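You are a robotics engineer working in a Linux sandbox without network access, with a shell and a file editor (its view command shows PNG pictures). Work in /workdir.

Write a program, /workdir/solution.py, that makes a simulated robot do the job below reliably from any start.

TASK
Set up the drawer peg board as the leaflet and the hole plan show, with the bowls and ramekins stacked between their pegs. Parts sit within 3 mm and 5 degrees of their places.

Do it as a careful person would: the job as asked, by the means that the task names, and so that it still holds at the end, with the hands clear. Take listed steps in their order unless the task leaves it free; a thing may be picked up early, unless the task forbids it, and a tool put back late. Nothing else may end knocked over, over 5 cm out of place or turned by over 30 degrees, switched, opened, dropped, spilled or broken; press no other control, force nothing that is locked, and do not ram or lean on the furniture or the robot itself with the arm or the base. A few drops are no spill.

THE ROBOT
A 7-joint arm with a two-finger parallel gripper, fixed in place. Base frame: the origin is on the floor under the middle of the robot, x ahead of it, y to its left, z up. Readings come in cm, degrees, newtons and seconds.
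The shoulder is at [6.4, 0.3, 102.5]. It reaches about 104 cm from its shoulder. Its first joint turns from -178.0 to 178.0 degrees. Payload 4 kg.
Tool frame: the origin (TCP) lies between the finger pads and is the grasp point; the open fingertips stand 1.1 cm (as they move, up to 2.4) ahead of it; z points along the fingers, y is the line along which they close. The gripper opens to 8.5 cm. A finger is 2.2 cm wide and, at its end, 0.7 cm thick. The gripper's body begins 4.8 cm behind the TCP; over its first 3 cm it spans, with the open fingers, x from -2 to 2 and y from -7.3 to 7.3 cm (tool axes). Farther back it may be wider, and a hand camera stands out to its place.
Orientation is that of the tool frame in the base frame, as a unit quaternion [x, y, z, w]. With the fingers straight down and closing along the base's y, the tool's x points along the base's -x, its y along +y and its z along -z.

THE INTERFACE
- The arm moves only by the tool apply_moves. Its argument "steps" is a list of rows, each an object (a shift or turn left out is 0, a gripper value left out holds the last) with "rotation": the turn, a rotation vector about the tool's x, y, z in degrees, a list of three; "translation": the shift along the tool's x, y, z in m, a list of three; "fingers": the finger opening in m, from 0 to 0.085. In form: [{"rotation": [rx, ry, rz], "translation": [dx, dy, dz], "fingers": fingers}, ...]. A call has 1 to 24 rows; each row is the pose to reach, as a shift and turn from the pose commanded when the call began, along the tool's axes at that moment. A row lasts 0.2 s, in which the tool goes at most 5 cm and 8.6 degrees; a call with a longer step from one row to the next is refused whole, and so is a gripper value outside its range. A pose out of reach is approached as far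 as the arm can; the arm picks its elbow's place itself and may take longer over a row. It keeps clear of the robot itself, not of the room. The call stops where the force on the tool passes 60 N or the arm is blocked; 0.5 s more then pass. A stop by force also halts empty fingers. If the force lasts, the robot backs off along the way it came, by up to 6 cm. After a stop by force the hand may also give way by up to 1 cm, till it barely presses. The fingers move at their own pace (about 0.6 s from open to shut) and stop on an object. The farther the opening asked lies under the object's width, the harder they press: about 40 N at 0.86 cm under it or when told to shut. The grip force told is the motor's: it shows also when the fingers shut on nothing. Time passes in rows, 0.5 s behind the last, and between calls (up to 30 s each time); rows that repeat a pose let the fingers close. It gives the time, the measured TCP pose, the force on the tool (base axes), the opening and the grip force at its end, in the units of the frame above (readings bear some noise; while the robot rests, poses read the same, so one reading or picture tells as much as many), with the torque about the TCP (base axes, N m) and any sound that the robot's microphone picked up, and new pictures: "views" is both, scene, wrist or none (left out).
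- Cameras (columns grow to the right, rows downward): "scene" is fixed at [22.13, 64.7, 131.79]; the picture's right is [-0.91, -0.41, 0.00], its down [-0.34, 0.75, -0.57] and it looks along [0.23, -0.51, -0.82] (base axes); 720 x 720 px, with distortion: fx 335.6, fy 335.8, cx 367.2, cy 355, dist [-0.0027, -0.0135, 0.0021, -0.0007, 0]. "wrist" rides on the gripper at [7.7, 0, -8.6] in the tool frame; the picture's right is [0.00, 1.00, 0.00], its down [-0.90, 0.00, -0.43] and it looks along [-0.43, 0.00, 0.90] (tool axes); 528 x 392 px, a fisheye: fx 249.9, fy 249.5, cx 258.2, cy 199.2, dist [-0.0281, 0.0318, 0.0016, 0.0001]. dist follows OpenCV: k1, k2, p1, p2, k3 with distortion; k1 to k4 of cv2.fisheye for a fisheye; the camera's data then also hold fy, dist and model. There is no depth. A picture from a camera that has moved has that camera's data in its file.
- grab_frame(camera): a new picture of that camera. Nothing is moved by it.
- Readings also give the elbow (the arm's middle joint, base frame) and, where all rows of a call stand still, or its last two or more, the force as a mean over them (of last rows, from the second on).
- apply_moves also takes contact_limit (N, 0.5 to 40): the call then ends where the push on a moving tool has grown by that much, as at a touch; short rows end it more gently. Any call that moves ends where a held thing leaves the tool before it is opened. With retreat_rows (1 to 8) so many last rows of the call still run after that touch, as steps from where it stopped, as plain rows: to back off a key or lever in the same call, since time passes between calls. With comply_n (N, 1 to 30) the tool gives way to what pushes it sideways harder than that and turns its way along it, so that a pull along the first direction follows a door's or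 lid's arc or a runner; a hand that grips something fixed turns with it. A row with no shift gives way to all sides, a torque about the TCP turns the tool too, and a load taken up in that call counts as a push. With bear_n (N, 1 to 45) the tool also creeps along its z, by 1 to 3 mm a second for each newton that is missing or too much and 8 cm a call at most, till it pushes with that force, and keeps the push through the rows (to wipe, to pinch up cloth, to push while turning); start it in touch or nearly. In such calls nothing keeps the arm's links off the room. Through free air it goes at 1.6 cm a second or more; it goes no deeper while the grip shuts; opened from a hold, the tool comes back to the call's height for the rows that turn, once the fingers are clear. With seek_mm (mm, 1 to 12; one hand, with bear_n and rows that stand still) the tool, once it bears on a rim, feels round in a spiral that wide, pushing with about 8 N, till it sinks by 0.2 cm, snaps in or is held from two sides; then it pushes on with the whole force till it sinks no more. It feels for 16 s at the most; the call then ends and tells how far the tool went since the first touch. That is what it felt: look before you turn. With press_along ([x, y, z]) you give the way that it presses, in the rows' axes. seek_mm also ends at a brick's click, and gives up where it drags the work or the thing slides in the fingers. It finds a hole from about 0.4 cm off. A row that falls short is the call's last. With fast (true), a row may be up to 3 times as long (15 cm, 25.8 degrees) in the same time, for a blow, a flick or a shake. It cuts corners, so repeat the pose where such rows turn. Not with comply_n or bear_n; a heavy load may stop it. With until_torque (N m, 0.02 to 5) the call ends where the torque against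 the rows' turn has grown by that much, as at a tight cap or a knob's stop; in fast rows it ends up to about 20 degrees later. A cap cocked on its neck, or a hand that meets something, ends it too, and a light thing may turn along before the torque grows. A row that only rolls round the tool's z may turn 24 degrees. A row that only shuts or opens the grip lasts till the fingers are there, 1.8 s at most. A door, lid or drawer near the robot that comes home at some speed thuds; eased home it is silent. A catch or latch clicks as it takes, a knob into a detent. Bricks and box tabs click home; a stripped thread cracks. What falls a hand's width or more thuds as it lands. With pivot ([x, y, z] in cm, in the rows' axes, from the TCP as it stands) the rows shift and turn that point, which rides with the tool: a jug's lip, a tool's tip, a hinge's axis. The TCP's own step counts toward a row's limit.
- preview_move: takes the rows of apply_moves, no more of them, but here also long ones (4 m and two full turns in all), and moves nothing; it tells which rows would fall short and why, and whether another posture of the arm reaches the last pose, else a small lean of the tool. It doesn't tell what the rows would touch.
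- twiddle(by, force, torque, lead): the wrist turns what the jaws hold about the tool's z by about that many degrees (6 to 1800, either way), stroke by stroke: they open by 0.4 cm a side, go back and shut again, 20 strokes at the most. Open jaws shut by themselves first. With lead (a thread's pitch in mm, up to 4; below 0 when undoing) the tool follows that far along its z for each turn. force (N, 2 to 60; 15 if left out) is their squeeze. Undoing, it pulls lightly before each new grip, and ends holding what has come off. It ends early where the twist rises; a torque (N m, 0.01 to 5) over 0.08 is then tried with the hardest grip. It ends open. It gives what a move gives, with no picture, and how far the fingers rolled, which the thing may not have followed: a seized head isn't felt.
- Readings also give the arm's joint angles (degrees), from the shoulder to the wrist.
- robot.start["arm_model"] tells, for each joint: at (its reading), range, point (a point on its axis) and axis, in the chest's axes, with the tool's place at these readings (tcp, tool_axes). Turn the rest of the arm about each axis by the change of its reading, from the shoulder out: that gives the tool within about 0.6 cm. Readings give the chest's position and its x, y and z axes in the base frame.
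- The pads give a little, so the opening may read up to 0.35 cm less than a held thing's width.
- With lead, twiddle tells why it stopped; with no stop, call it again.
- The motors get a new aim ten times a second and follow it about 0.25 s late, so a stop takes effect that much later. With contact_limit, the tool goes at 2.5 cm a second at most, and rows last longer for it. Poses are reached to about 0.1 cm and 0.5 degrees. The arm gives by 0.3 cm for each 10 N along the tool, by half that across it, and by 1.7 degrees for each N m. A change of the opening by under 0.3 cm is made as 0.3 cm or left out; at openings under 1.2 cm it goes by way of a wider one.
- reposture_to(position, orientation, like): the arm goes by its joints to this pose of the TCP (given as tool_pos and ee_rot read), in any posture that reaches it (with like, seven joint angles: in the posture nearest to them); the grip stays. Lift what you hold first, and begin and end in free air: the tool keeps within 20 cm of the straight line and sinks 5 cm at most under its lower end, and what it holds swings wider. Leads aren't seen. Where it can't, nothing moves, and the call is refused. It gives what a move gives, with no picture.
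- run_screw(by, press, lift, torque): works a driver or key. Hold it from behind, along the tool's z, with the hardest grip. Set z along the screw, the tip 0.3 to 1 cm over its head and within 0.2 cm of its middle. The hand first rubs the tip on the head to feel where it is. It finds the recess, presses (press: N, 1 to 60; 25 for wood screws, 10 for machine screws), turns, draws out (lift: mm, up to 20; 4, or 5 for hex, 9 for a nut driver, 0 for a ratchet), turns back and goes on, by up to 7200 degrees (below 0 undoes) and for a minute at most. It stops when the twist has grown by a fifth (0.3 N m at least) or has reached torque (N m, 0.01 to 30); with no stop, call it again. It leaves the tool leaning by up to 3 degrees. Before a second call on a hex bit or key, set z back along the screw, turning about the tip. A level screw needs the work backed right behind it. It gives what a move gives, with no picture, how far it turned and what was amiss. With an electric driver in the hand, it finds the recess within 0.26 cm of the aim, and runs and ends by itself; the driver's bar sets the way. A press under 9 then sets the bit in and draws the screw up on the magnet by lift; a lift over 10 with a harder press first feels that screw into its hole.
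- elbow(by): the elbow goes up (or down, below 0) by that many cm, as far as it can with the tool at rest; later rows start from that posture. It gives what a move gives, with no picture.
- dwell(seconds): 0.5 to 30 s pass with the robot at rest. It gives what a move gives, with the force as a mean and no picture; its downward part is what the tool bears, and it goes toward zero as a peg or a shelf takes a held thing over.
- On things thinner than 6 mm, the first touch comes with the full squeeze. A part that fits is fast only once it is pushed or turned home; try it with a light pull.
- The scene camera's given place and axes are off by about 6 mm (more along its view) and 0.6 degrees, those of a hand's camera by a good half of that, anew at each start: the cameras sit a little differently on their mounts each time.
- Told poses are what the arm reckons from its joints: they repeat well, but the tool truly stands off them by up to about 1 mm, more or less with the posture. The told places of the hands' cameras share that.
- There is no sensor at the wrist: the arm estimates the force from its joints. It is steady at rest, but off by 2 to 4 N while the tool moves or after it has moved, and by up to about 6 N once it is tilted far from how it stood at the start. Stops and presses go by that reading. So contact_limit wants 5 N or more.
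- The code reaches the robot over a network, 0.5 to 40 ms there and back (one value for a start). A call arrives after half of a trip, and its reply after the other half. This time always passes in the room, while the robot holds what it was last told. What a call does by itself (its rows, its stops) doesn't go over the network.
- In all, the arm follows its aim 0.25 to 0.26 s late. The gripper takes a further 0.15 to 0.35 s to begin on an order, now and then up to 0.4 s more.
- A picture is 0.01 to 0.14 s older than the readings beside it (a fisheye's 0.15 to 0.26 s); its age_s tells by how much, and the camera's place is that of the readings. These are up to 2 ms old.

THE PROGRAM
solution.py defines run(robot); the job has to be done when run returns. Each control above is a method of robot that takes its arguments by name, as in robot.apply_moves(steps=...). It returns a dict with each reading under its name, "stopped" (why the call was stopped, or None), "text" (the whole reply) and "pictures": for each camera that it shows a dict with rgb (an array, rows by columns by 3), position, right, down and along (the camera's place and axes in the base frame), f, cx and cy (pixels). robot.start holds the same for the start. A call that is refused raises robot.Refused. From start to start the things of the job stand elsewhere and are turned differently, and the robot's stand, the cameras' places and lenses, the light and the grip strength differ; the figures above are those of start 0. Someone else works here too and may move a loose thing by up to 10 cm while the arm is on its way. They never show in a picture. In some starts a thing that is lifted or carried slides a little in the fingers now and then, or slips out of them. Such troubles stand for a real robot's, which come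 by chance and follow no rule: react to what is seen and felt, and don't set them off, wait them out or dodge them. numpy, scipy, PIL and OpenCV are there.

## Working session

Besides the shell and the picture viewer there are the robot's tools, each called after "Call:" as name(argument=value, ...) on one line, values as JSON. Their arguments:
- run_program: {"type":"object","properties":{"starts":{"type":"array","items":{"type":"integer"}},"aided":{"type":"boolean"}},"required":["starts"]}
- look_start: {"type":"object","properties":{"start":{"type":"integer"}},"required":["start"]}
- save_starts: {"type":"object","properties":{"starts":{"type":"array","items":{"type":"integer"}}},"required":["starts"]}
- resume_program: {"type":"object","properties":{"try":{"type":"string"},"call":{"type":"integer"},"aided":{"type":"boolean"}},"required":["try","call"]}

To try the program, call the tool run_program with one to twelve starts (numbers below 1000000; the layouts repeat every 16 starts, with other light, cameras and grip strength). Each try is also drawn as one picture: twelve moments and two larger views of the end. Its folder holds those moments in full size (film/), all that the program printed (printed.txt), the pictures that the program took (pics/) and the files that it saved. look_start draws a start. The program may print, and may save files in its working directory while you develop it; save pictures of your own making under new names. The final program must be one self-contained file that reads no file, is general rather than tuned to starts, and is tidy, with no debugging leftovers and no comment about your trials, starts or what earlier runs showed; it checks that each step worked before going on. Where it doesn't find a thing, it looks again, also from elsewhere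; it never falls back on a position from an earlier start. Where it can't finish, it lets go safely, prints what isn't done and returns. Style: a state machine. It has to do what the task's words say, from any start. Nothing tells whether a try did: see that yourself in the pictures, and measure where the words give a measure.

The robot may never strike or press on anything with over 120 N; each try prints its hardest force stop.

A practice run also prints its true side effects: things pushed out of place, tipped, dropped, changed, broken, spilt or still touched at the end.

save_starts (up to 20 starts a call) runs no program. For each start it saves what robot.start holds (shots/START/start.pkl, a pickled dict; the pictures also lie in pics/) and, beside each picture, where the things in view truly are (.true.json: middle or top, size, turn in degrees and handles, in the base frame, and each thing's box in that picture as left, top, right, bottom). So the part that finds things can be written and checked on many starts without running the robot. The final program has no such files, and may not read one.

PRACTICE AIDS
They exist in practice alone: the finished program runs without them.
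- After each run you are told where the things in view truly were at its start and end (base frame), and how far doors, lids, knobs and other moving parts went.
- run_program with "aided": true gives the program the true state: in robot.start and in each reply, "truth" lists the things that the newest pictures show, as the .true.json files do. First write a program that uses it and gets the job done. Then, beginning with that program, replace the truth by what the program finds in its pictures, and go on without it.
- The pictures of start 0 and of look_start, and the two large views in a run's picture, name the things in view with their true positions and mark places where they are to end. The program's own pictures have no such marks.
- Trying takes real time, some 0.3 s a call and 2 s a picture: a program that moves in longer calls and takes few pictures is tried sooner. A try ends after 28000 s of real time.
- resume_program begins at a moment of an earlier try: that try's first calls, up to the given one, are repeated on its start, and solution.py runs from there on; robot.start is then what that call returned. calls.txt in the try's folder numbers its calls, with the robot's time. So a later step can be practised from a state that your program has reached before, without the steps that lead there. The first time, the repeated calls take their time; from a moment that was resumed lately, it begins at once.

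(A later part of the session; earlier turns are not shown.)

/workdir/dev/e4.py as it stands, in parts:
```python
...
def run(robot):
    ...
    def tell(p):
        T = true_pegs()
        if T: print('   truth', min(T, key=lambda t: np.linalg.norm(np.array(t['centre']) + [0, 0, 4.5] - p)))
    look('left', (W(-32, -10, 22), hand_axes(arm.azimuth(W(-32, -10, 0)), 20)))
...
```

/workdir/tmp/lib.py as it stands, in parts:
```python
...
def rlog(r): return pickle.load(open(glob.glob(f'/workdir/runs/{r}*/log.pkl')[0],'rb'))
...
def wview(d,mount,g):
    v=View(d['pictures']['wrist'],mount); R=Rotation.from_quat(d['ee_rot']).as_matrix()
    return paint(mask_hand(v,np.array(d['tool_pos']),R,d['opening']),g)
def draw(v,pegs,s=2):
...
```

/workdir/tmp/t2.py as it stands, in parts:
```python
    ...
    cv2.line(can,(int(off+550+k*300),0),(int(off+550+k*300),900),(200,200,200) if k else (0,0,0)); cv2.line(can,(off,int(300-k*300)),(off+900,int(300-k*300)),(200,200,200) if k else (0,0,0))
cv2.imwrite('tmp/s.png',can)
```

```bash
cd /workdir; for s in 0 4 7 12; do echo "#### $s"; grep -E "^===|^cal|pegs$|insert|placed|truth|standing|left the tool|thud|sound" runs/008_start$s/printed.txt | cut -c1-170 | sed -e "s/'name': 'drawer peg', //; s/'size': \[2.0, 2.0, 9.0\], //" | awk '/^===/{printf "\n%s",$0;next} /standing/{next} {printf " |%s",$0}' | sed -e "s/'yaw': [-0-9.]*, //g; s/'foot_top_z'/z/g; s/'centre'//g; s/  */ /g" ; echo; done
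```

```text
#### 0
 |cal [-0.42 0.12 -0.03] [-0.04 -0.11 0.16 0.31 0.4 -0.01 -0.22] 0.13650276013421148 [44, 33, 42, 33, 44] |11 pegs
=== A1 pitch 0 | truth {: [17.5, 41.8, 78.9], 'tilt': 0, z: [74.4, 83.4]} | insert True [0.03 0.01 0.26] | placed [-0.08 -0.12 -0.44] [1. 1. 1.] | truth {: [36.8, 47.6, 79.0], 'tilt': 0, z: [74.5, 83.5]}
=== C1 pitch 0 | truth {: [20.4, 38.8, 78.9], 'tilt': 0, z: [74.4, 83.4]} | insert True [0.04 0.04 0.35] | placed [-0.08 -0.18 -0.46] [1. 1. 1.] | truth {: [43.6, 51.8, 79.0], 'tilt': 0, z: [74.5, 83.5]}
=== A4 pitch 0 | truth {: [26.2, 32.8, 78.9], 'tilt': 0, z: [74.4, 83.4]} | insert True [ 0.03 -0.01 0.23] | placed [-0.12 -0.1 -0.42] [1. 1. 1.] | truth {: [43.2, 37.4, 79.0], 'tilt': 0, z: [74.5, 83.5]}
=== C4 pitch 0 | truth {: [29.1, 29.7, 78.9], 'tilt': 0, z: [74.4, 83.4]} | insert True [ 0.07 -0.02 0.26] | placed [-0.13 -0.09 -0.5 ] [1. 1. 1.] | truth {: [49.9, 41.6, 79.0], 'tilt': 0, z: [74.5, 83.5]}
=== C5 pitch 0 | truth {: [32.1, 26.7, 78.9], 'tilt': 0, z: [74.4, 83.4]} | insert True [-0.01 -0.04 0.09] | placed [-0.07 -0.07 -0.42] [1. 1. 1.] | truth {: [52.1, 38.2, 79.0], 'tilt': 0, z: [74.5, 83.5]}
=== C7 pitch 0 | truth {: [35.0, 23.7, 78.9], 'tilt': 0, z: [74.4, 83.4]} | insert True [-0.08 -0.01 0.12] | placed [-0.18 0.08 0.09] [0. 0.17 0.14] | truth {: [53.0, 26.7, 76.5], 'tilt': 90, z: [75.2, 77.9]}
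=== E5 pitch 2 | truth {: [37.9, 20.7, 78.9], 'tilt': 0, z: [74.4, 83.4]} | insert False [0.08 0.06 1.13] | placed [-0.13 -0.11 -0.42] [0.83 0.88 1. ] | truth {: [58.9, 42.4, 79.0], 'tilt': 0, z: [74.5, 83.5]}
=== E7 pitch 0 | truth {: [40.8, 17.7, 78.9], 'tilt': 0, z: [74.4, 83.4]} | insert False [0.06 0.03 1.11] | placed [-0.13 -0.02 -0.44] [1. 1. 1.] | truth {: [63.1, 35.7, 79.0], 'tilt': 0, z: [74.5, 83.5]}
=== A8 pitch 0 | truth {: [43.7, 14.7, 78.9], 'tilt': 0, z: [74.4, 83.4]} | insert True [-0. 0.04 0.18] | placed [-0.06 -0.08 -0.35] [1. 1. 0.79] | truth {: [51.6, 23.8, 79.0], 'tilt': 0, z: [74.5, 83.5]}
=== B7 pitch 0 | truth {: [46.7, 11.6, 78.9], 'tilt': 0, z: [74.4, 83.4]} | insert True [ 0.05 -0.02 1.01] | placed [-0.11 -0.01 -0.4 ] [0.89 0.71 0.82] | truth {: [52.8, 29.3, 79.0], 'tilt': 0, z: [74.5, 83.5]}
=== B9 pitch 0 | truth {: [49.6, 8.6, 78.9], 'tilt': 0, z: [74.4, 83.4]} | insert True [-0.01 0.04 0.16] | placed [-0.08 -0.05 -0.43] [1. 1. 1.] | truth {: [57.1, 22.5, 79.0], 'tilt': 0, z: [74.5, 83.5]}
#### 4
 |cal [-0.31 0.2 -0.2 ] [ 0.39 -0.15 0.19 -0.56 -0.16 0.29 -0.35] 0.160181518927476 [42, 33, 41, 33, 44] |12 pegs
=== A1 pitch 0 | truth {: [9.1, 49.7, 78.9], 'tilt': 0, z: [74.4, 83.4]} | insert True [0.03 0.01 1.14] | placed [-0.06 -0.1 -0.43] [1. 1. 1.] | truth {: [24.7, 55.4, 79.0], 'tilt': 0, z: [74.5, 83.5]}
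=== C1 pitch 0 | truth {: [12.2, 46.9, 78.9], 'tilt': 0, z: [74.4, 83.4]} | insert False [ 0.04 -0. 1.17] | placed [-0.05 -0.05 -0.43] [0.94 0.96 1. ] | truth {: [30.4, 61.1, 79.0], 'tilt': 0, z: [74.5, 83.5]}
=== A4 pitch 0 | truth {: [15.3, 44.0, 78.9], 'tilt': 0, z: [74.4, 83.4]} | insert True [-0.04 0.04 0.23] | placed [ 0. -0.08 -0.32] [0.94 1. 1. ] | truth {: [33.2, 46.9, 79.0], 'tilt': 0, z: [74.5, 83.5]}
=== C4 pitch 0 | truth {: [18.4, 41.2, 78.9], 'tilt': 0, z: [74.4, 83.4]} | insert True [0.04 0.04 1.09] | placed [-0.01 -0.05 -0.29] [1. 0.92 1. ] | truth {: [38.9, 52.5, 79.0], 'tilt': 0, z: [74.5, 83.5]}
=== C5 pitch 0 | truth {: [21.5, 38.3, 78.9], 'tilt': 0, z: [74.4, 83.4]} | insert False [ 0.04 -0.03 1.09] | placed [-0.1 -0.05 -0.37] [0.89 1. 1. ] | truth {: [41.7, 49.7, 79.0], 'tilt': 0, z: [74.5, 83.5]}
=== C7 pitch 0 | truth {: [24.6, 35.5, 78.9], 'tilt': 0, z: [74.4, 83.4]} | insert False [0.02 0.03 1.13] | placed [-0.05 -0.07 -0.31] [0.94 1. 1. ] | truth {: [47.4, 44.0, 79.0], 'tilt': 0, z: [74.5, 83.5]}
=== E5 pitch 4 | truth {: [27.7, 32.6, 78.9], 'tilt': 0, z: [74.4, 83.4]} | insert True [-0.03 0. 0.24] | placed [-0.04 -0.1 -0.35] [0.89 1. 0.93] | truth {: [47.4, 55.3, 79.0], 'tilt': 0, z: [74.5, 83.5]}
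=== E7 pitch 2 | truth {: [30.7, 29.8, 78.9], 'tilt': 0, z: [74.4, 83.4]} | insert True [-0.01 0.04 0.29] | placed [-0.12 -0.02 -0.35] [0.94 1. 1. ] | truth {: [53.0, 49.6, 79.0], 'tilt': 0, z: [74.5, 83.5]}
=== A8 pitch 0 | truth {: [33.8, 26.9, 78.9], 'tilt': 0, z: [74.4, 83.4]} | insert True [ 0.05 -0.01 0.25] | placed [-0.09 -0.04 -0.34] [1. 1. 1.] | truth {: [44.5, 35.5, 79.0], 'tilt': 0, z: [74.5, 83.5]}
=== B7 pitch 0 | truth {: [36.9, 24.1, 78.9], 'tilt': 0, z: [74.4, 83.4]} | insert True [0.01 0.01 1.05] | placed [-0.05 -0.05 -0.36] [0.28 1. 1. ] | truth {: [44.5, 41.2, 79.0], 'tilt': 0, z: [74.5, 83.5]}
=== B9 pitch 0 | truth {: [40.0, 21.2, 78.9], 'tilt': 0, z: [74.4, 83.4]} | insert False [0.03 0.04 1.1 ] | placed [-0.02 -0.03 -0.31] [1. 0.92 1. ] | truth {: [50.2, 35.5, 79.0], 'tilt': 0, z: [74.5, 83.5]}
=== C8 pitch 0 | truth {: [43.1, 18.4, 78.9], 'tilt': 0, z: [74.4, 83.4]} | insert True [ 0.03 -0.05 0.18] | placed [-0.09 -0.02 -0.31] [1. 1. 1.] | truth {: [50.1, 41.2, 79.0], 'tilt': 0, z: [74.5, 83.5]}
#### 7
 |cal [ 0.02 0.35 -0.16] [ 0.06 -0.12 -0.08 -0.16 1.03 0.98 0.36] 0.18171380001971288 [43, 32, 41, 34, 45] |12 pegs
=== A1 pitch 0 | truth {: [8.5, 58.3, 78.9], 'tilt': 0, z: [74.4, 83.4]} | insert True [ 0.12 -0.01 -0.4 ] | placed [0.19 0.68 0.77] [0.44 0.25 0.21] | truth {: [26.0, 67.0, 75.0], 'tilt': 90, z: [74.0, 76.1]}
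=== C1 pitch 6 | truth {: [11.6, 55.4, 78.9], 'tilt': 0, z: [74.4, 83.4]} | insert False [-0. -0.04 1.2 ] | placed [-0.04 -0.09 -0.43] [0.94 0.92 1. ] | truth {: [34.4, 64.3, 79.0], 'tilt': 0, z: [74.5, 83.5]}
=== A4 pitch 0 | truth {: [14.7, 52.6, 78.9], 'tilt': 0, z: [74.4, 83.4]} | insert True [ 0.07 -0. 1.1 ] | placed [-0.09 -0.07 -0.38] [1. 1. 1.] | truth {: [37.0, 50.0, 79.0], 'tilt': 0, z: [74.5, 83.5]}
=== C4 pitch 0 | truth {: [17.7, 49.7, 78.9], 'tilt': 0, z: [74.4, 83.4]} | insert True [-0.01 0.03 1.05] | placed [-0.02 -0.08 -0.41] [1. 0.88 1. ] | truth {: [42.8, 55.6, 79.0], 'tilt': 0, z: [74.5, 83.5]}
=== C5 pitch 0 | truth {: [20.8, 46.9, 78.9], 'tilt': 0, z: [74.4, 83.4]} | insert False [0.04 0. 1.08] | placed [-0.1 -0.06 -0.35] [0.94 1. 1. ] | truth {: [45.5, 52.8, 79.0], 'tilt': 0, z: [74.5, 83.5]}
=== C7 pitch 0 | truth {: [23.9, 44.0, 78.9], 'tilt': 0, z: [74.4, 83.4]} | insert True [ 0.06 -0.01 0.24] | placed [-0.06 -0.11 -0.43] [1. 1. 1.] | truth {: [51.1, 46.9, 79.0], 'tilt': 0, z: [74.5, 83.5]}
=== E5 pitch 14 | truth {: [27.0, 41.1, 78.9], 'tilt': 0, z: [74.4, 83.4]} | [130] apply_ n=7 t=234.8 p=[51.36, 58.26, 87.04] F=[-1.4, 0.7, 1.0] op=0.0 g=23.4 q=[54, 58, 6, 45, -6, 63, 3] PIC stopped in row 4: the held thing left the tool; the c |<run_path>.Halted: stopped in row 4: the held thing left the tool; the commanded pose is now the measured one |<run_path>.Halted: stopped in row 4: the held thing left the tool; the commanded pose is now the measured one
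#### 12
 |cal [-0.36 -0.03 0.03] [ 0.22 -0.26 0.03 -0.94 0.36 -1. 0.02] 0.13252150280544645 [41, 33, 42, 34, 45] |12 pegs
=== A1 pitch 0 | truth {: [32.5, 31.7, 78.9], 'tilt': 0, z: [74.4, 83.4]} | insert True [0.04 0.04 1.1 ] | placed [-0.17 -0.07 -0.5 ] [0.94 1. 1. ] | truth {: [44.3, 27.2, 79.0], 'tilt': 0, z: [74.5, 83.5]}
=== C1 pitch 0 | truth {: [32.6, 27.5, 78.9], 'tilt': 0, z: [74.4, 83.4]} | insert True [-0.05 0.09 0.08] | placed [0.37 0.29 0.9 ] [0.22 0.12 0.07] | truth {: [39.8, 28.7, 76.1], 'tilt': 106, z: [73.5, 78.6]}
=== A4 pitch 0 | truth {: [32.7, 23.3, 78.9], 'tilt': 0, z: [74.4, 83.4]} | insert True [0.05 0.03 1.03] | placed [-0.1 -0.12 -0.44] [1. 1. 1.] | truth {: [44.0, 15.1, 79.0], 'tilt': 0, z: [74.5, 83.5]}
=== C4 pitch 0 | truth {: [32.8, 19.1, 78.9], 'tilt': 0, z: [74.4, 83.4]} | insert True [ 0.06 -0.01 0.22] | placed [-0.18 -0.03 -0.45] [0.94 0.96 0.96] | truth {: [52.0, 15.0, 79.0], 'tilt': 0, z: [74.5, 83.5]}
=== C5 pitch 0 | truth {: [32.9, 14.9, 78.9], 'tilt': 0, z: [74.4, 83.4]} | insert True [0.05 0.01 1.14] | placed [-0.14 -0.01 -0.45] [1. 1. 0.96] | truth {: [51.9, 11.0, 79.0], 'tilt': 0, z: [74.5, 83.5]}
=== C7 pitch 0 | truth {: [33.0, 10.7, 78.9], 'tilt': 0, z: [74.4, 83.4]} | insert True [-0.07 -0.03 0.19] | placed [-0.81 -0.11 -1.74] [0. 0.42 0.39] | truth {: [47.2, 1.5, 76.5], 'tilt': 90, z: [75.4, 77.6]}
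=== E5 pitch 0 | truth {: [33.2, 6.5, 78.9], 'tilt': 0, z: [74.4, 83.4]} | insert True [0.03 0.07 0.21] | placed [-0.19 -0.08 -0.51] [0.89 1. 1. ] | truth {: [59.9, 10.8, 79.0], 'tilt': 0, z: [74.5, 83.5]}
=== E7 pitch 0 | truth {: [33.3, 2.3, 78.9], 'tilt': 0, z: [74.4, 83.4]} | insert True [0.06 0.04 0.32] | placed [-0.2 0.02 -0.5 ] [1. 1. 1.] | truth {: [59.6, 2.8, 79.0], 'tilt': 0, z: [74.5, 83.5]}
=== A8 pitch 0 | truth {: [33.4, -1.9, 78.9], 'tilt': 0, z: [74.4, 83.4]} | insert True [0.01 0.03 0.22] | placed [-0.13 -0.03 -0.46] [1. 1. 0.93] | truth {: [43.6, -0.8, 79.0], 'tilt': 0, z: [74.5, 83.5]}
=== B7 pitch 0 | truth {: [33.5, -6.1, 78.9], 'tilt': 0, z: [74.4, 83.4]} | insert True [ 0.02 -0. 1.11] | placed [-0.09 -0.01 -0.34] [0.89 0.88 0.68] | truth {: [47.7, 3.1, 79.0], 'tilt': 0, z: [74.5, 83.5]}
=== B9 pitch 0 | truth {: [33.6, -10.3, 78.9], 'tilt': 0, z: [74.4, 83.4]} | insert True [0.05 0.03 1.16] | placed [-0.13 0.03 -0.43] [0.94 1. 1. ] | truth {: [47.5, -4.9, 79.0], 'tilt': 0, z: [74.5, 83.5]}
=== C8 pitch 0 | truth {: [33.7, -14.5, 78.9], 'tilt': 0, z: [74.4, 83.4]} | insert True [ 0.07 -0.03 1.11] | placed [-0.07 0.01 -0.27] [0.89 0.58 0.86] | truth {: [51.6, -1.0, 79.0], 'tilt': 0, z: [74.5, 83.5]}
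```

```bash
cd /workdir && sed -n 1,75p runs/008_start7/printed.txt | cut -c1-210
```

```text
  [1] apply_ n=4 t=1.6 p=[27.02, 33.42, 111.93] F=[-0.1, 1.1, -1.0] op=8.52 g=0.1 q=[56, 11, -3, 81, 0, 88, 122]   
  [2] repost n=0 t=8.6 p=[37.07, 43.47, 108.61] F=[-1.6, 0.6, 0.1] op=8.52 g=0.1 q=[64, 32, 19, 57, -10, 93, -4]   
  [3] apply_ n=9 t=10.9 p=[43.58, 49.64, 96.61] F=[-0.4, 0.9, 0.1] op=8.52 g=0.1 q=[65, 33, 18, 80, -10, 48, -3] PIC  
  [4] apply_ n=18 t=15.0 p=[46.33, 46.77, 86.56] F=[-0.7, 2.6, 0.9] op=8.52 g=0.1 q=[46, 51, -6, 61, 5, 69, 81] PIC  
  [5] apply_ n=18 t=19.1 p=[43.55, 49.72, 86.65] F=[0.6, 1.1, 1.9] op=8.52 g=0.0 q=[74, 60, 27, 50, 1, 80, -14] PIC  
  [6] apply_ n=18 t=23.3 p=[40.79, 52.59, 86.58] F=[0.1, 1.1, 0.7] op=8.52 g=0.1 q=[70, 55, 34, 58, -29, 75, -87] PIC  
  [7] apply_ n=18 t=27.4 p=[43.6, 49.69, 88.58] F=[-1.4, 1.0, -1.3] op=8.52 g=0.1 q=[42, 51, 2, 63, -28, 70, 14] PIC  
cal [ 0.02  0.35 -0.16] [ 0.06 -0.12 -0.08 -0.16  1.03  0.98  0.36] 0.18171380001971288 [43, 32, 41, 34, 45]
  [8] apply_ n=14 t=31.1 p=[16.21, 68.86, 97.55] F=[-0.1, 0.6, -2.4] op=8.52 g=0.0 q=[84, 42, 6, 61, -5, 57, 4] PIC  
  [9] apply_ n=21 t=35.9 p=[59.23, 24.22, 97.52] F=[-0.3, 1.1, -0.2] op=8.52 g=0.0 q=[40, 28, 24, 88, -17, 47, 14] PIC  
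  [10] apply_ n=13 t=39.1 p=[33.34, 40.96, 103.56] F=[0.3, -0.2, 0.0] op=8.52 g=0.0 q=[71, 19, 19, 86, -4, 66, -9] PIC  
12 pegs
=== A1 pitch 0
  [11] apply_ n=14 t=42.7 p=[8.64, 58.31, 87.9] F=[0.7, 1.5, 0.1] op=3.44 g=0.0 q=[89, 45, 3, 70, -2, 65, 2] PIC  
   standing [-0.16 -0.05 -0.29] [0.78 1.   0.96] [ 8.5  58.29 83.12]
   truth {'name': 'drawer peg', 'centre': [8.5, 58.3, 78.9], 'size': [2.0, 2.0, 9.0], 'yaw': -43.0, 'tilt': 0, 'foot_top_z': [74.4, 83.4]}
  [12] apply_ n=2 t=43.7 p=[8.46, 58.43, 86.32] F=[-0.1, 1.1, 0.1] op=3.44 g=0.1 q=[89, 46, 3, 71, -2, 63, 2]   
      trim [ 0.06  0.03 -0.01] 0.27616185989936637
  [13] apply_ n=3 t=44.8 p=[8.6, 58.49, 86.3] F=[-0.5, 0.9, 0.2] op=3.44 g=0.0 q=[89, 46, 3, 71, -2, 63, 2]   
      trim [-0.08 -0.03  0.01] 0.27616185989936637
  [14] apply_ n=3 t=45.9 p=[8.44, 58.43, 86.28] F=[-0.2, 1.2, 1.0] op=3.44 g=0.1 q=[89, 46, 3, 71, -2, 63, 2]   
      trim [0.08 0.03 0.03] 0.27616185989936637
  [15] apply_ n=3 t=47.1 p=[8.57, 58.48, 86.29] F=[-0.3, 1.1, 1.1] op=3.44 g=0.0 q=[89, 46, 3, 71, -2, 63, 2]   
      trim [-0.05 -0.02  0.02] 0.27616185989936637
  [16] apply_ n=3 t=48.2 p=[8.57, 58.49, 86.3] F=[-0.3, 1.1, 1.0] op=3.44 g=0.0 q=[89, 46, 3, 71, -2, 63, 2]   
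  [17] apply_ n=9 t=50.5 p=[8.49, 58.47, 82.57] F=[-0.9, 0.8, 1.3] op=3.44 g=0.1 q=[89, 49, 2, 73, -2, 58, 2]   
   touch False
      trim [ 0.03 -0.01  0.04] 0.15409549731290792
  [18] apply_ n=2 t=51.8 p=[8.49, 58.47, 82.57] F=[-0.9, 0.7, 1.3] op=1.96 g=29.0 q=[89, 49, 2, 73, -2, 58, 2]   
   in hand [-0.01  0.03 -0.84] [-0. -0.  1.]
  [19] apply_ n=8 t=53.9 p=[8.51, 58.44, 92.85] F=[-0.7, 1.9, -0.8] op=1.96 g=28.8 q=[89, 43, 4, 65, -2, 72, 2] PIC  
   held [-0.   -0.07  0.  ] [-0.17  1.08] [0.89 0.04 0.43] tip [ 0.15 -0.02  8.16] prior [-0.02  0.02  8.16]
   held [-0.23 -0.01  0.9 ] [0.16 0.05] [1.   0.04 0.43] tip [-0.24 -0.01  9.06] prior [-0.02  0.02  8.16]
  [20] apply_ n=11 t=56.8 p=[28.72, 58.71, 93.09] F=[-0.9, 0.7, -0.3] op=1.96 g=28.6 q=[71, 50, 7, 51, -5, 80, 3] PIC  
   held [-0.   -0.07  0.16] [-0.35  0.57] [1.   0.25 0.43] tip [0.06 0.01 8.32] prior [-0.02  0.02  8.16]
   held [-0.56 -0.05  0.6 ] [-0.28  3.45] [1.   0.21 0.46] tip [-0.04  0.01  8.75] prior [-0.02  0.02  8.16]
   board 45 [-0.04  0.05  0.04] 0.0 0.09
  [21] apply_ n=7 t=59.0 p=[28.71, 58.75, 87.1] F=[-0.5, 1.5, 0.9] op=1.96 g=28.7 q=[72, 52, 8, 57, -6, 71, 4] PIC  
   held [ 0.   -0.02  0.02] [0.04 0.7 ] [0.89 0.29 0.36] tip [ 0.09 -0.    8.18] prior [-0.02  0.02  8.16]
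   held [-0.83 -0.02  0.71] [0.07 4.98] [1.   0.17 0.5 ] tip [-0.07 -0.01  8.83] prior [-0.02  0.02  8.16]
   board 43 [-0.04  0.03  0.04] 0.03 0.1
  [22] apply_ n=3 t=60.3 p=[28.67, 58.67, 84.2] F=[-1.7, 0.1, 4.1] op=1.96 g=28.9 q=[72, 54, 7, 59, -6, 68, 4]   
      trim [-0.04  0.02 -0.12] 0.27504194546937916
  [23] apply_ n=3 t=61.4 p=[28.65, 58.68, 84.2] F=[-1.0, -0.2, 4.6] op=1.96 g=29.3 q=[72, 54, 7, 59, -6, 68, 4]   
      trim [-0.04  0.02 -0.12] 0.392923222073313
  [24] apply_ n=3 t=62.5 p=[28.64, 58.69, 84.2] F=[-1.1, -0.1, 4.6] op=1.96 g=28.8 q=[72, 54, 7, 59, -6, 68, 4]   
      trim [-0.03  0.01 -0.12] 0.392923222073313
  [25] apply_ n=3 t=63.6 p=[28.64, 58.7, 84.2] F=[-1.1, 0.0, 4.6] op=1.96 g=28.8 q=[72, 54, 7, 59, -6, 68, 4]   
      trim [-0.03 -0.   -0.12] 0.392923222073313
  [26] apply_ n=3 t=64.8 p=[28.63, 58.71, 84.2] F=[-0.9, -0.1, 4.6] op=1.96 g=28.9 q=[72, 54, 7, 59, -6, 68, 4]   
  [27] apply_ n=10 t=66.2 p=[28.51, 58.7, 84.18] F=[-0.3, 0.8, 0.7] op=1.96 g=28.8 q=[72, 54, 7, 59, -6, 68, 4]  stopped in row 5: the force on the tool changed by as much as was asked; the commanded pose now l
   insert True [ 0.12 -0.01 -0.4 ]
  [28] apply_ n=2 t=67.5 p=[28.51, 58.69, 84.18] F=[-0.2, 1.1, -0.2] op=3.04 g=0.0 q=[72, 54, 7, 59, -6, 68, 4]   
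  [29] apply_ n=7 t=69.4 p=[28.48, 58.74, 90.18] F=[-1.1, 0.9, -0.9] op=3.04 g=0.2 q=[72, 51, 7, 54, -6, 76, 4] PIC  
   placed [0.19 0.68 0.77] [0.44 0.25 0.21]
   truth {'name': 'drawer peg', 'centre': [26.0, 67.0, 75.0], 'size': [2.0, 2.0, 9.0], 'yaw': -41.0, 'tilt': 90, 'foot_top_z': [74.0, 76.1]}
=== C1 pitch 6
  [30] apply_ n=10 t=72.0 p=[11.72, 55.55, 88.06] F=[-0.5, 1.3, -0.7] op=3.44 g=0.0 q=[86, 38, 4, 84, -3, 52, 3] PIC  
   standing [-0.12 -0.11 -0.3 ] [0.78 1.   0.96] [11.58 55.43 83.11]
   truth {'name': 'drawer peg', 'centre': [11.6, 55.4, 78.9], 'size': [2.0, 2.0, 9.0], 'yaw': -43.0, 'tilt': 0, 'foot_top_z': [74.4, 83.4]}
  [31] apply_ n=2 t=73.0 p=[11.59, 55.64, 86.46] F=[-0.9, 1.6, -0.2] op=3.44 g=0.0 q=[86, 39, 4, 85, -3, 50, 3]   
      trim [ 0.01 -0.06 -0.15] 0.1061723552829999
  [32] apply_ n=3 t=74.1 p=[11.55, 55.55, 86.48] F=[-0.4, 2.1, -0.6] op=3.44 g=0.0 q=[86, 39, 4, 85, -3, 50, 3]   
      trim [ 0.05  0.03 -0.17] 0.075987373175958
  [33] apply_ n=3 t=75.3 p=[11.71, 55.57, 86.44] F=[-0.9, 2.0, -0.3] op=3.44 g=0.1 q=[86, 39, 3, 85, -3, 50, 3]   
      trim [-0.11  0.01 -0.13] 0.1061723552829999
  [34] apply_ n=3 t=76.4 p=[11.54, 55.55, 86.48] F=[0.3, 2.3, -0.5] op=3.44 g=0.0 q=[86, 39, 3, 85, -3, 50, 3]   
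      trim [ 0.06  0.03 -0.17] 0.075987373175958
  [35] apply_ n=3 t=77.5 p=[11.6, 55.64, 86.46] F=[-0.3, 1.6, -0.4] op=3.44 g=0.1 q=[86, 39, 3, 85, -3, 50, 3]   
  [36] apply_ n=9 t=79.8 p=[11.62, 55.57, 82.76] F=[-0.4, 1.2, 1.1] op=3.44 g=0.1 q=[86, 42, 3, 87, -3, 45, 3]   
   touch False
      trim [-0.02  0.01 -0.15] 0.075987373175958
  [37] apply_ n=2 t=81.1 p=[11.62, 55.57, 82.76] F=[-0.4, 1.1, 1.1] op=1.96 g=29.0 q=[86, 42, 3, 87, -3, 45, 3]   
   in hand [ 0.08 -0.02 -0.65] [-0.1  -0.    0.99]
  [38] apply_ n=8 t=83.2 p=[11.6, 55.57, 93.1] F=[-0.3, 1.0, -1.5] op=1.96 g=29.0 q=[86, 35, 3, 80, -2, 59, 2] PIC  
```

```bash
cd /workdir && python3 - <<'EOF'
exec(open('tmp/lib.py').read())
for r in ('008_start0','008_start7','008_start12'):
    print(r,[(i,t) for i,(t,d) in enumerate(rlog(r)) if d.get('pictures')][8:])
EOF
grep -n -B3 -A22 "=== C1" runs/008_start12/printed.txt | cut -c1-190 | head -70; ls runs/008_start7/film
```

```text
008_start0 [(10, 'rack'), (11, 'over'), (15, 'lifted'), (16, 'carry'), (17, 'near'), (25, 'left'), (26, 'over'), (30, 'lifted'), (31, 'carry'), (32, 'near'), (40, 'left'), (41, 'over'), (49, 'lifted'), (50, 'carry'), (51, 'near'), (57, 'left'), (58, 'over'), (62, 'lifted'), (63, 'carry'), (64, 'near'), (72, 'left'), (73, 'over'), (81, 'lifted'), (82, 'carry'), (83, 'near'), (88, 'left'), (89, 'over'), (100, 'lifted'), (101, 'carry'), (102, 'near'), (110, 'left'), (111, 'over'), (123, 'lifted'), (124, 'carry'), (125, 'near'), (133, 'left'), (134, 'over'), (145, 'lifted'), (146, 'carry'), (147, 'near'), (155, 'left'), (156, 'over'), (166, 'lifted'), (167, 'carry'), (168, 'near'), (176, 'left'), (177, 'over'), (182, 'lifted'), (183, 'carry'), (184, 'near'), (192, 'left'), (193, 'over'), (205, 'lifted'), (206, 'carry'), (207, 'near'), (211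, 'left')]
008_start7 [(10, 'rack'), (11, 'over'), (19, 'lifted'), (20, 'carry'), (21, 'near'), (29, 'left'), (30, 'over'), (38, 'lifted'), (39, 'carry'), (40, 'near'), (48, 'left'), (49, 'over'), (55, 'lifted'), (56, 'carry'), (57, 'near'), (65, 'left'), (66, 'over'), (71, 'lifted'), (72, 'carry'), (73, 'near'), (79, 'left'), (80, 'over'), (88, 'lifted'), (89, 'carry'), (90, 'near'), (98, 'left'), (99, 'over'), (108, 'lifted'), (109, 'carry'), (110, 'near'), (117, 'left'), (118, 'over'), (128, 'lifted'), (129, 'carry'), (130, 'near')]
008_start12 [(10, 'rack'), (11, 'over'), (15, 'lifted'), (16, 'carry'), (17, 'near'), (22, 'left'), (23, 'over'), (31, 'lifted'), (32, 'carry'), (33, 'near'), (41, 'left'), (42, 'over'), (50, 'lifted'), (51, 'carry'), (52, 'near'), (60, 'left'), (61, 'over'), (69, 'lifted'), (70, 'carry'), (71, 'near'), (75, 'left'), (76, 'over'), (81, 'lifted'), (82, 'carry'), (83, 'near'), (91, 'left'), (92, 'over'), (100, 'lifted'), (101, 'carry'), (102, 'near'), (106, 'left'), (107, 'over'), (113, 'lifted'), (114, 'carry'), (115, 'near'), (123, 'left'), (124, 'over'), (136, 'lifted'), (137, 'carry'), (138, 'near'), (143, 'left'), (144, 'over'), (153, 'lifted'), (154, 'carry'), (155, 'near'), (163, 'left'), (164, 'over'), (175, 'lifted'), (176, 'carry'), (177, 'near'), (182, 'left'), (183, 'over'), (192, 'lifted'), (193, 'carry'), (194, 'near'), (200, 'left'), (201, 'over'), (205, 'lifted'), (206, 'carry'), (207, 'near'), (215, 'left')]
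42-  [22] apply_ n=7 t=61.5 p=[44.4, 27.29, 88.72] F=[-0.8, 1.2, -1.3] op=3.04 g=0.1 q=[20, 34, -23, 94, 16, 55, -13] PIC  
43-   placed [-0.17 -0.07 -0.5 ] [0.94 1.   1.  ]
44-   truth {'name': 'drawer peg', 'centre': [44.3, 27.2, 79.0], 'size': [2.0, 2.0, 9.0], 'yaw': -103.0, 'tilt': 0, 'foot_top_z': [74.5, 83.5]}
45:=== C1 pitch 0
46-  [23] apply_ n=8 t=63.7 p=[32.57, 27.52, 87.97] F=[-1.0, 0.3, 1.5] op=3.44 g=0.0 q=[26, 26, -27, 112, 16, 46, -15] PIC  
47-   standing [-0.07 -0.19 -0.44] [0.83 1.   0.89] [32.5  27.33 82.97]
48-   truth {'name': 'drawer peg', 'centre': [32.6, 27.5, 78.9], 'size': [2.0, 2.0, 9.0], 'yaw': -88.0, 'tilt': 0, 'foot_top_z': [74.4, 83.4]}
49-  [24] apply_ n=2 t=64.7 p=[32.67, 27.52, 86.35] F=[-0.6, -0.7, 0.8] op=3.44 g=0.0 q=[27, 27, -26, 113, 17, 44, -16]   
50-      trim [ 0.04  0.   -0.04] 0.2748813250017794
51-  [25] apply_ n=3 t=65.9 p=[32.75, 27.46, 86.34] F=[-0.9, -0.4, 0.7] op=3.44 g=0.1 q=[27, 27, -26, 113, 17, 44, -16]   
52-      trim [-0.04  0.06 -0.03] 0.2748813250017794
53-  [26] apply_ n=3 t=67.0 p=[32.74, 27.58, 86.35] F=[-0.9, -0.6, 0.1] op=3.44 g=0.0 q=[27, 27, -26, 113, 17, 44, -16]   
54-      trim [-0.03 -0.06 -0.04] 0.2748813250017794
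55-  [27] apply_ n=3 t=68.1 p=[32.66, 27.51, 86.35] F=[-0.9, -0.4, 0.5] op=3.44 g=0.0 q=[27, 27, -26, 113, 17, 44, -16]   
56-      trim [ 0.05  0.01 -0.04] 0.2748813250017794
57-  [28] apply_ n=3 t=69.2 p=[32.74, 27.54, 86.37] F=[-0.7, -0.6, 0.1] op=3.44 g=0.1 q=[27, 27, -26, 113, 17, 44, -16]   
58-  [29] apply_ n=9 t=71.5 p=[32.72, 27.53, 82.66] F=[-1.0, 0.7, 0.0] op=3.44 g=0.0 q=[29, 31, -23, 115, 20, 37, -19]   
59-   touch False
60-      trim [-0.01 -0.01 -0.05] 0.2748813250017794
61-  [30] apply_ n=2 t=73.0 p=[32.72, 27.54, 82.68] F=[-1.3, 0.7, 0.3] op=2.0 g=33.7 q=[29, 31, -23, 115, 20, 37, -19]   
62-   in hand [-0.01 -0.   -0.75] [ 0. -0.  1.]
63-  [31] apply_ n=8 t=75.2 p=[32.76, 27.59, 92.97] F=[-0.6, 0.6, -0.7] op=2.0 g=33.1 q=[24, 21, -29, 107, 12, 55, -12] PIC  
64-   held [0.   0.01 0.05] [ 0.43 -1.37] [1.   0.29 0.43] tip [-0.19 -0.09  8.3 ] prior [ 0.02 -0.03  8.25]
65-   held [-0.44  0.05  0.37] [0.79 0.95] [1.   0.42 0.39] tip [-0.27 -0.1   8.62] prior [ 0.02 -0.03  8.25]
66-  [32] apply_ n=10 t=77.9 p=[52.25, 26.94, 93.07] F=[-2.1, 0.1, 0.2] op=1.96 g=33.9 q=[18, 38, -22, 77, 14, 68, -10] PIC  
67-   held [-0.01  0.03  0.01] [ 0.45 -1.22] [0.94 0.42 0.36] tip [-0.18 -0.07  8.26] prior [ 0.02 -0.03  8.25]
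00_0s.png
01_23s.png
02_45s.png
03_57s.png
04_75s.png
05_92s.png
06_110s.png
07_132s.png
08_158s.png
09_177s.png
10_208s.png
11_235s.png
```

View /workdir/runs/008_start7/film.png

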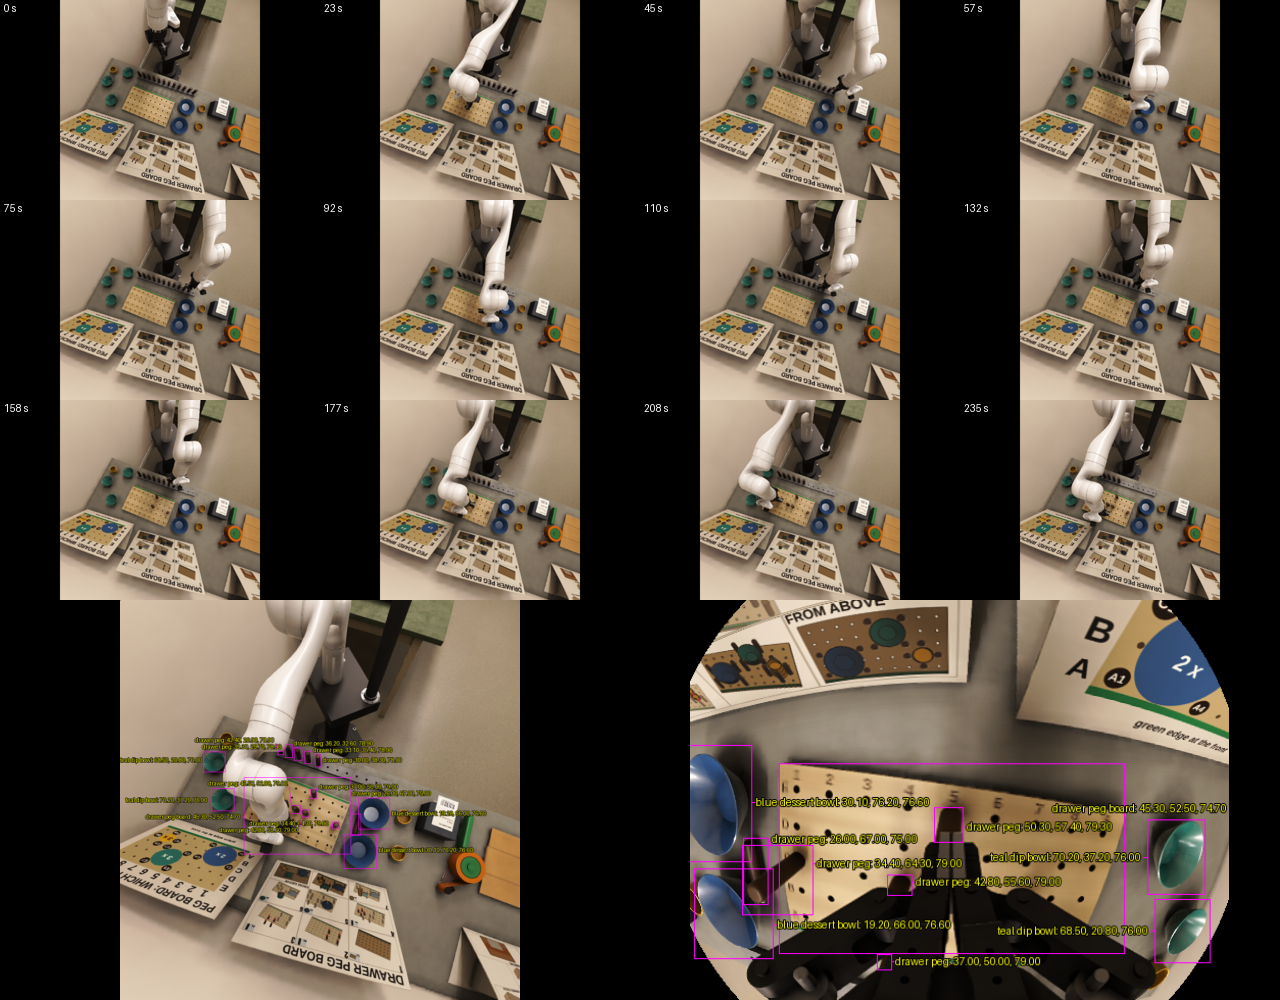

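```bash
cd /workdir && python3 - <<'EOF'
exec(open('tmp/lib.py').read())
ims=[]
for r,idx in (('008_start0',(110,155,167,176)),('008_start12',(41,106,163,182)),('008_start7',(19,29,39,48))):
    L=rlog(r)
    for i in idx:
        im=(255*(L[i][1]['pictures']['wrist']['rgb'][...,::-1]/255)**0.75).astype(np.uint8); im=cv2.resize(im,None,fx=.95,fy=.95,interpolation=cv2.INTER_AREA); cv2.putText(im,f'{r} {i}',(5,18),0,0.6,(0,0,255),2); ims.append(im)
cv2.imwrite('tmp/s.png',np.vstack([np.hstack(ims[i:i+4]) for i in (0,4,8)]))
L=rlog('008_start7')
for i in (18,19,20,21,22,27,127,128,129,130):
    d=L[i][1]; T=[t for t in d['truth'] if t['name']=='drawer peg']; t=min(T,key=lambda t:np.linalg.norm(np.array(t['centre'])-d['tool_pos'])); print(i,d['tool_pos'],t)
EOF
```

```text
18 [8.49, 58.47, 82.57] {'name': 'drawer peg', 'centre': [8.5, 58.3, 78.9], 'size': [2.0, 2.0, 9.0], 'yaw': -43.0, 'tilt': 0, 'foot_top_z': [74.4, 83.4]}
19 [8.51, 58.44, 92.85] {'name': 'drawer peg', 'centre': [8.5, 58.2, 88.5], 'size': [2.0, 2.0, 9.0], 'yaw': -41.0, 'tilt': 1, 'foot_top_z': [84.0, 93.0]}
20 [28.72, 58.71, 93.09] {'name': 'drawer peg', 'centre': [28.7, 58.5, 88.7], 'size': [2.0, 2.0, 9.0], 'yaw': -59.0, 'tilt': 1, 'foot_top_z': [84.2, 93.2]}
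21 [28.71, 58.75, 87.1] {'name': 'drawer peg', 'centre': [28.6, 58.5, 82.7], 'size': [2.0, 2.0, 9.0], 'yaw': -59.0, 'tilt': 1, 'foot_top_z': [78.2, 87.3]}
22 [28.67, 58.67, 84.2] {'name': 'drawer peg', 'centre': [28.6, 58.4, 80.0], 'size': [2.0, 2.0, 9.0], 'yaw': -59.0, 'tilt': 1, 'foot_top_z': [75.5, 84.5]}
27 [28.51, 58.7, 84.18] {'name': 'drawer peg', 'centre': [28.4, 58.4, 80.0], 'size': [2.0, 2.0, 9.0], 'yaw': -59.0, 'tilt': 3, 'foot_top_z': [75.4, 84.6]}
127 [26.97, 41.27, 82.66] {'name': 'drawer peg', 'centre': [26.9, 41.2, 78.9], 'size': [2.0, 2.0, 9.0], 'yaw': -43.0, 'tilt': 0, 'foot_top_z': [74.4, 83.4]}
128 [27.05, 41.17, 92.93] {'name': 'drawer peg', 'centre': [27.0, 41.1, 89.2], 'size': [2.0, 2.0, 9.0], 'yaw': -43.0, 'tilt': 0, 'foot_top_z': [84.7, 93.7]}
129 [51.35, 58.21, 93.03] {'name': 'drawer peg', 'centre': [51.3, 58.2, 89.3], 'size': [2.0, 2.0, 9.0], 'yaw': -54.0, 'tilt': 0, 'foot_top_z': [84.8, 93.8]}
130 [51.36, 58.26, 87.04] {'name': 'drawer peg', 'centre': [50.3, 57.4, 79.3], 'size': [2.0, 2.0, 9.0], 'yaw': -59.0, 'tilt': 17, 'foot_top_z': [74.7, 84.0]}
```

View /workdir/tmp/s.png

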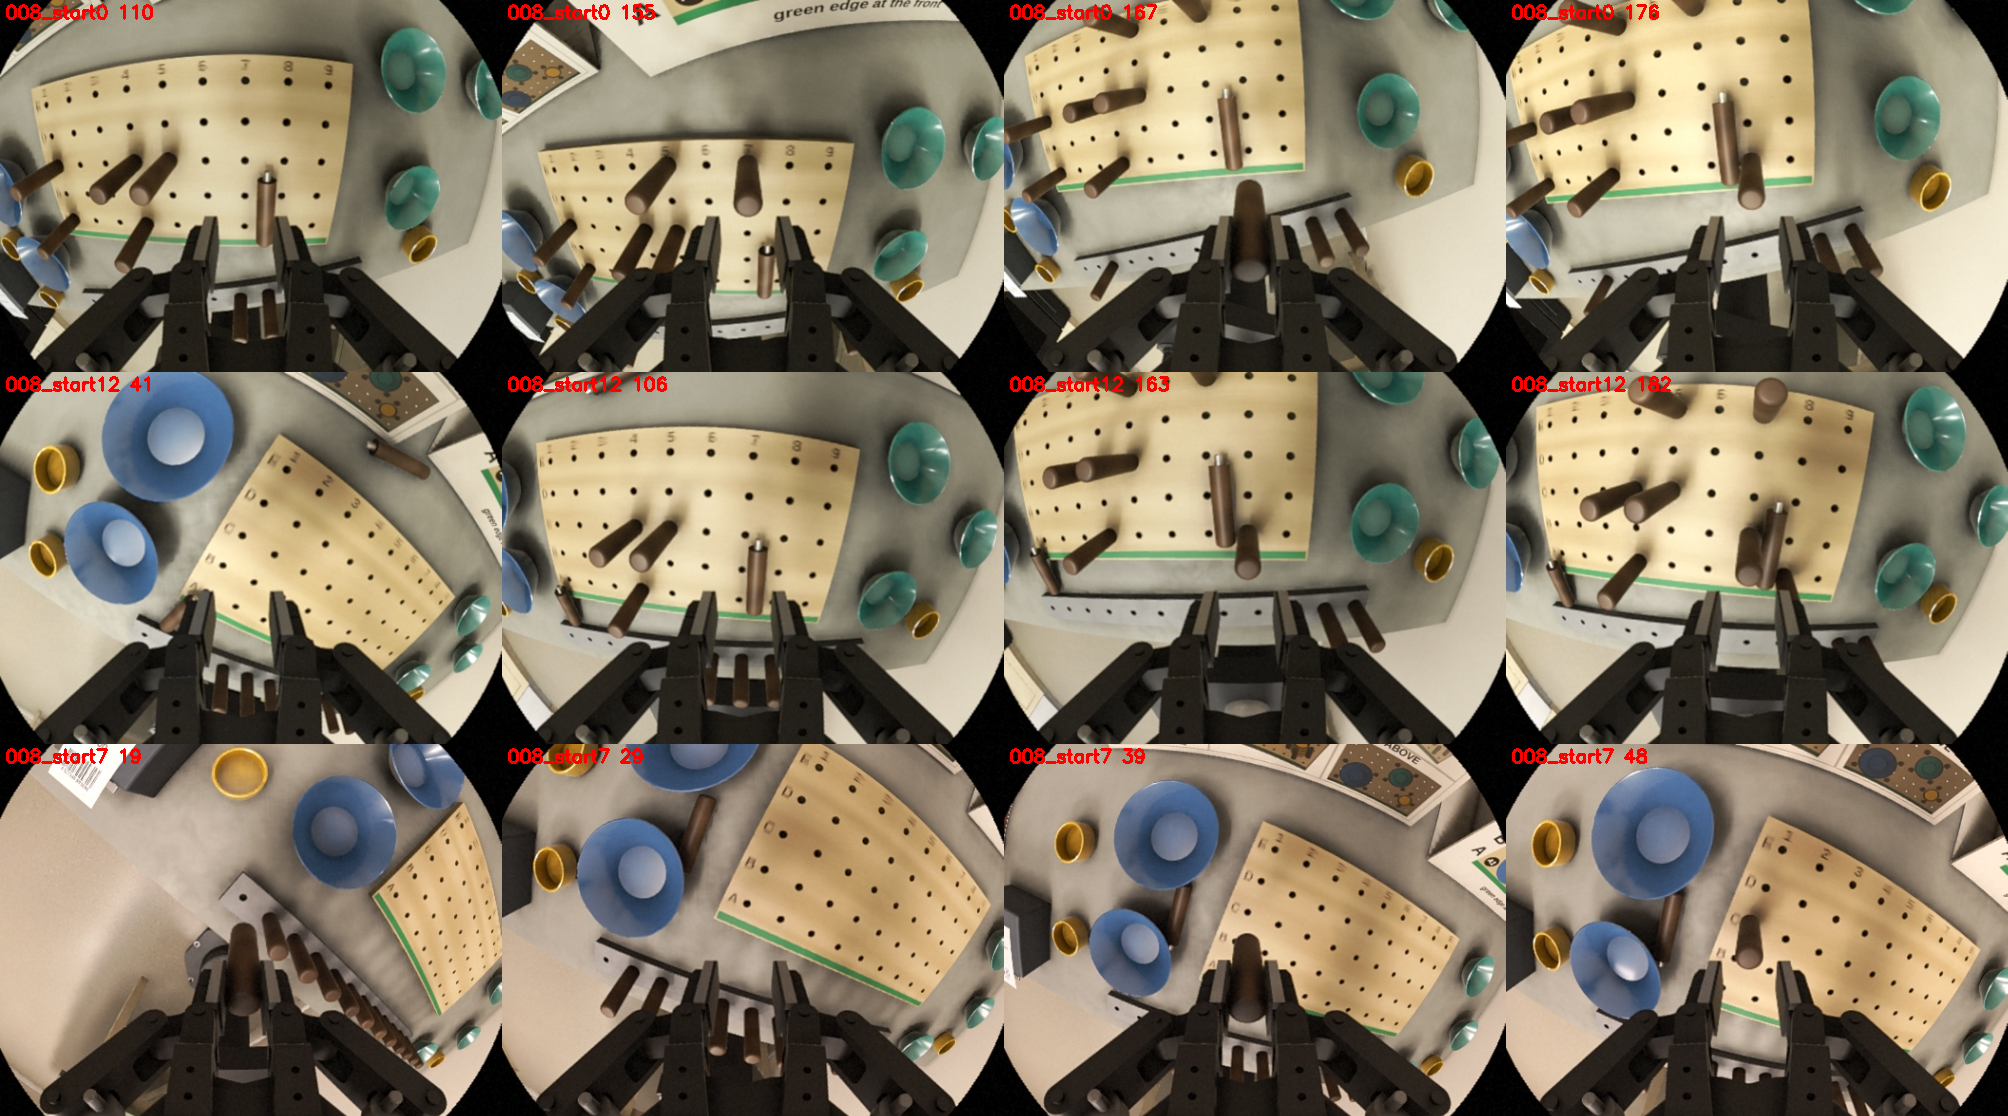

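```bash
cd /workdir && python3 - <<'EOF'
exec(open('tmp/lib.py').read())
L=rlog('008_start12')
for i in range(22,42):
    d=L[i][1]; T=[t for t in d['truth'] if t['name']=='drawer peg']; print(i,L[i][0],d['tool_pos'],d['wrist_force'],[(t['centre'],t['tilt']) for t in T if t['centre'][0]>35])
ims=[]
for r,i,x,y in (('008_start0',167,235,130),('008_start0',176,228,135),('008_start12',163,228,130),('008_start12',106,270,205),('008_start0',110,280,210)):
    im=rlog(r)[i][1]['pictures']['wrist']['rgb'][...,::-1]; im=(255*(im/255)**0.7).astype(np.uint8)
    ims.append(cv2.resize(im[y-55:y+75,x-22:x+22],None,fx=8,fy=8,interpolation=cv2.INTER_CUBIC))
cv2.imwrite('tmp/z.png',np.hstack(ims))
EOF
sed -n 66,85p runs/008_start12/printed.txt | cut -c1-200
```

```text
22 left [44.4, 27.29, 88.72] [-0.8, 1.2, -1.3] [([44.3, 27.2, 79.0], 0)]
23 over [32.57, 27.52, 87.97] [-1.0, 0.3, 1.5] [([44.3, 27.2, 79.0], 0)]
24  [32.67, 27.52, 86.35] [-0.6, -0.7, 0.8] [([44.3, 27.2, 79.0], 0)]
25  [32.75, 27.46, 86.34] [-0.9, -0.4, 0.7] [([44.3, 27.2, 79.0], 0)]
26  [32.74, 27.58, 86.35] [-0.9, -0.6, 0.1] [([44.3, 27.2, 79.0], 0)]
27  [32.66, 27.51, 86.35] [-0.9, -0.4, 0.5] [([44.3, 27.2, 79.0], 0)]
28  [32.74, 27.54, 86.37] [-0.7, -0.6, 0.1] [([44.3, 27.2, 79.0], 0)]
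29  [32.72, 27.53, 82.66] [-1.0, 0.7, 0.0] [([44.3, 27.2, 79.0], 0)]
30  [32.72, 27.54, 82.68] [-1.3, 0.7, 0.3] [([44.3, 27.2, 79.0], 0)]
31 lifted [32.76, 27.59, 92.97] [-0.6, 0.6, -0.7] [([44.3, 27.2, 79.0], 0)]
32 carry [52.25, 26.94, 93.07] [-2.1, 0.1, 0.2] [([44.3, 27.2, 79.0], 0), ([52.1, 26.9, 89.3], 1)]
33 near [52.3, 26.9, 87.11] [-1.6, -0.4, 1.2] [([44.3, 27.2, 79.0], 0), ([52.2, 26.9, 83.3], 0)]
34  [52.44, 27.12, 84.07] [-1.8, -0.1, -0.3] [([44.3, 27.2, 79.0], 0), ([52.3, 27.1, 80.3], 0)]
35  [52.47, 26.97, 84.09] [-1.3, 0.4, -0.8] [([44.3, 27.2, 79.0], 0), ([52.3, 26.9, 80.3], 0)]
36  [52.52, 27.06, 84.06] [-1.6, -0.1, -0.7] [([44.3, 27.2, 79.0], 0), ([52.4, 27.0, 80.3], 0)]
37  [52.53, 27.06, 84.07] [-1.4, -0.2, -0.9] [([44.3, 27.2, 79.0], 0), ([52.4, 27.0, 80.3], 0)]
38  [52.55, 26.92, 84.1] [-1.4, 0.4, -0.4] [([44.3, 27.2, 79.0], 0), ([52.4, 26.9, 80.3], 0)]
39  [52.56, 26.92, 83.77] [-1.5, 0.7, -0.1] [([44.3, 27.2, 79.0], 0), ([52.4, 26.9, 80.0], 0)]
40  [52.56, 26.93, 83.77] [-1.4, 0.8, -0.1] [([39.8, 28.7, 76.1], 106), ([68.2, 17.5, 75.2], 90)]
41 left [52.54, 26.97, 89.79] [-1.0, 0.2, -0.2] [([39.8, 28.7, 76.1], 106), ([69.0, 17.0, 75.0], 90)]
  [32] apply_ n=10 t=77.9 p=[52.25, 26.94, 93.07] F=[-2.1, 0.1, 0.2] op=1.96 g=33.9 q=[18, 38, -22, 77, 14, 68, -10] PIC  
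   held [-0.01  0.03  0.01] [ 0.45 -1.22] [0.94 0.42 0.36] tip [-0.18 -0.07  8.26] prior [ 0.02 -0.03  8.25]
   held [-0.49  0.02  0.39] [0.43 1.18] [0.94 0.38 0.43] tip [-0.29 -0.08  8.64] prior [ 0.02 -0.03  8.25]
   board 31 [0.03 0.02 0.03] 0.03 0.08
  [33] apply_ n=7 t=80.0 p=[52.3, 26.9, 87.11] F=[-1.6, -0.4, 1.2] op=1.96 g=34.4 q=[18, 42, -20, 82, 16, 60, -11] PIC  
   held [-0.    0.04  0.02] [ 0.42 -1.21] [1.   0.58 0.43] tip [-0.18 -0.06  8.27] prior [ 0.02 -0.03  8.25]
   held [-0.5   0.03  0.4 ] [0.39 1.25] [1.   0.58 0.43] tip [-0.29 -0.06  8.66] prior [ 0.02 -0.03  8.25]
   board 25 [ 0.06 -0.    0.03] 0.0 0.1
  [34] apply_ n=3 t=81.3 p=[52.44, 27.12, 84.07] F=[-1.8, -0.1, -0.3] op=1.96 g=33.5 q=[19, 44, -19, 83, 16, 56, -12]   
      trim [ 0.06 -0.09  0.08] 0.29987418066516375
  [35] apply_ n=3 t=82.4 p=[52.47, 26.97, 84.09] F=[-1.3, 0.4, -0.8] op=1.96 g=33.8 q=[19, 44, -19, 83, 16, 56, -12]   
      trim [0.04 0.04 0.06] 0.2336717382751513
  [36] apply_ n=3 t=83.6 p=[52.52, 27.06, 84.06] F=[-1.6, -0.1, -0.7] op=1.96 g=33.7 q=[19, 44, -19, 83, 16, 56, -12]   
      trim [-0.01 -0.05  0.09] 0.2336717382751513
  [37] apply_ n=3 t=84.7 p=[52.53, 27.06, 84.07] F=[-1.4, -0.2, -0.9] op=1.96 g=34.0 q=[19, 44, -19, 83, 16, 56, -12]   
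      trim [-0.02 -0.05  0.08] 0.2336717382751513
  [38] apply_ n=3 t=85.8 p=[52.55, 26.92, 84.1] F=[-1.4, 0.4, -0.4] op=1.96 g=34.1 q=[19, 44, -19, 83, 16, 56, -12]   
  [39] apply_ n=10 t=87.3 p=[52.56, 26.92, 83.77] F=[-1.5, 0.7, -0.1] op=1.96 g=34.1 q=[19, 45, -19, 83, 16, 55, -12]  stopped in row 5: the force on the tool changed by as much as was asked; the comm
   insert True [-0.05  0.09  0.08]
  [40] apply_ n=2 t=88.6 p=[52.56, 26.93, 83.77] F=[-1.4, 0.8, -0.1] op=3.04 g=0.0 q=[19, 45, -19, 83, 16, 55, -12]   
```

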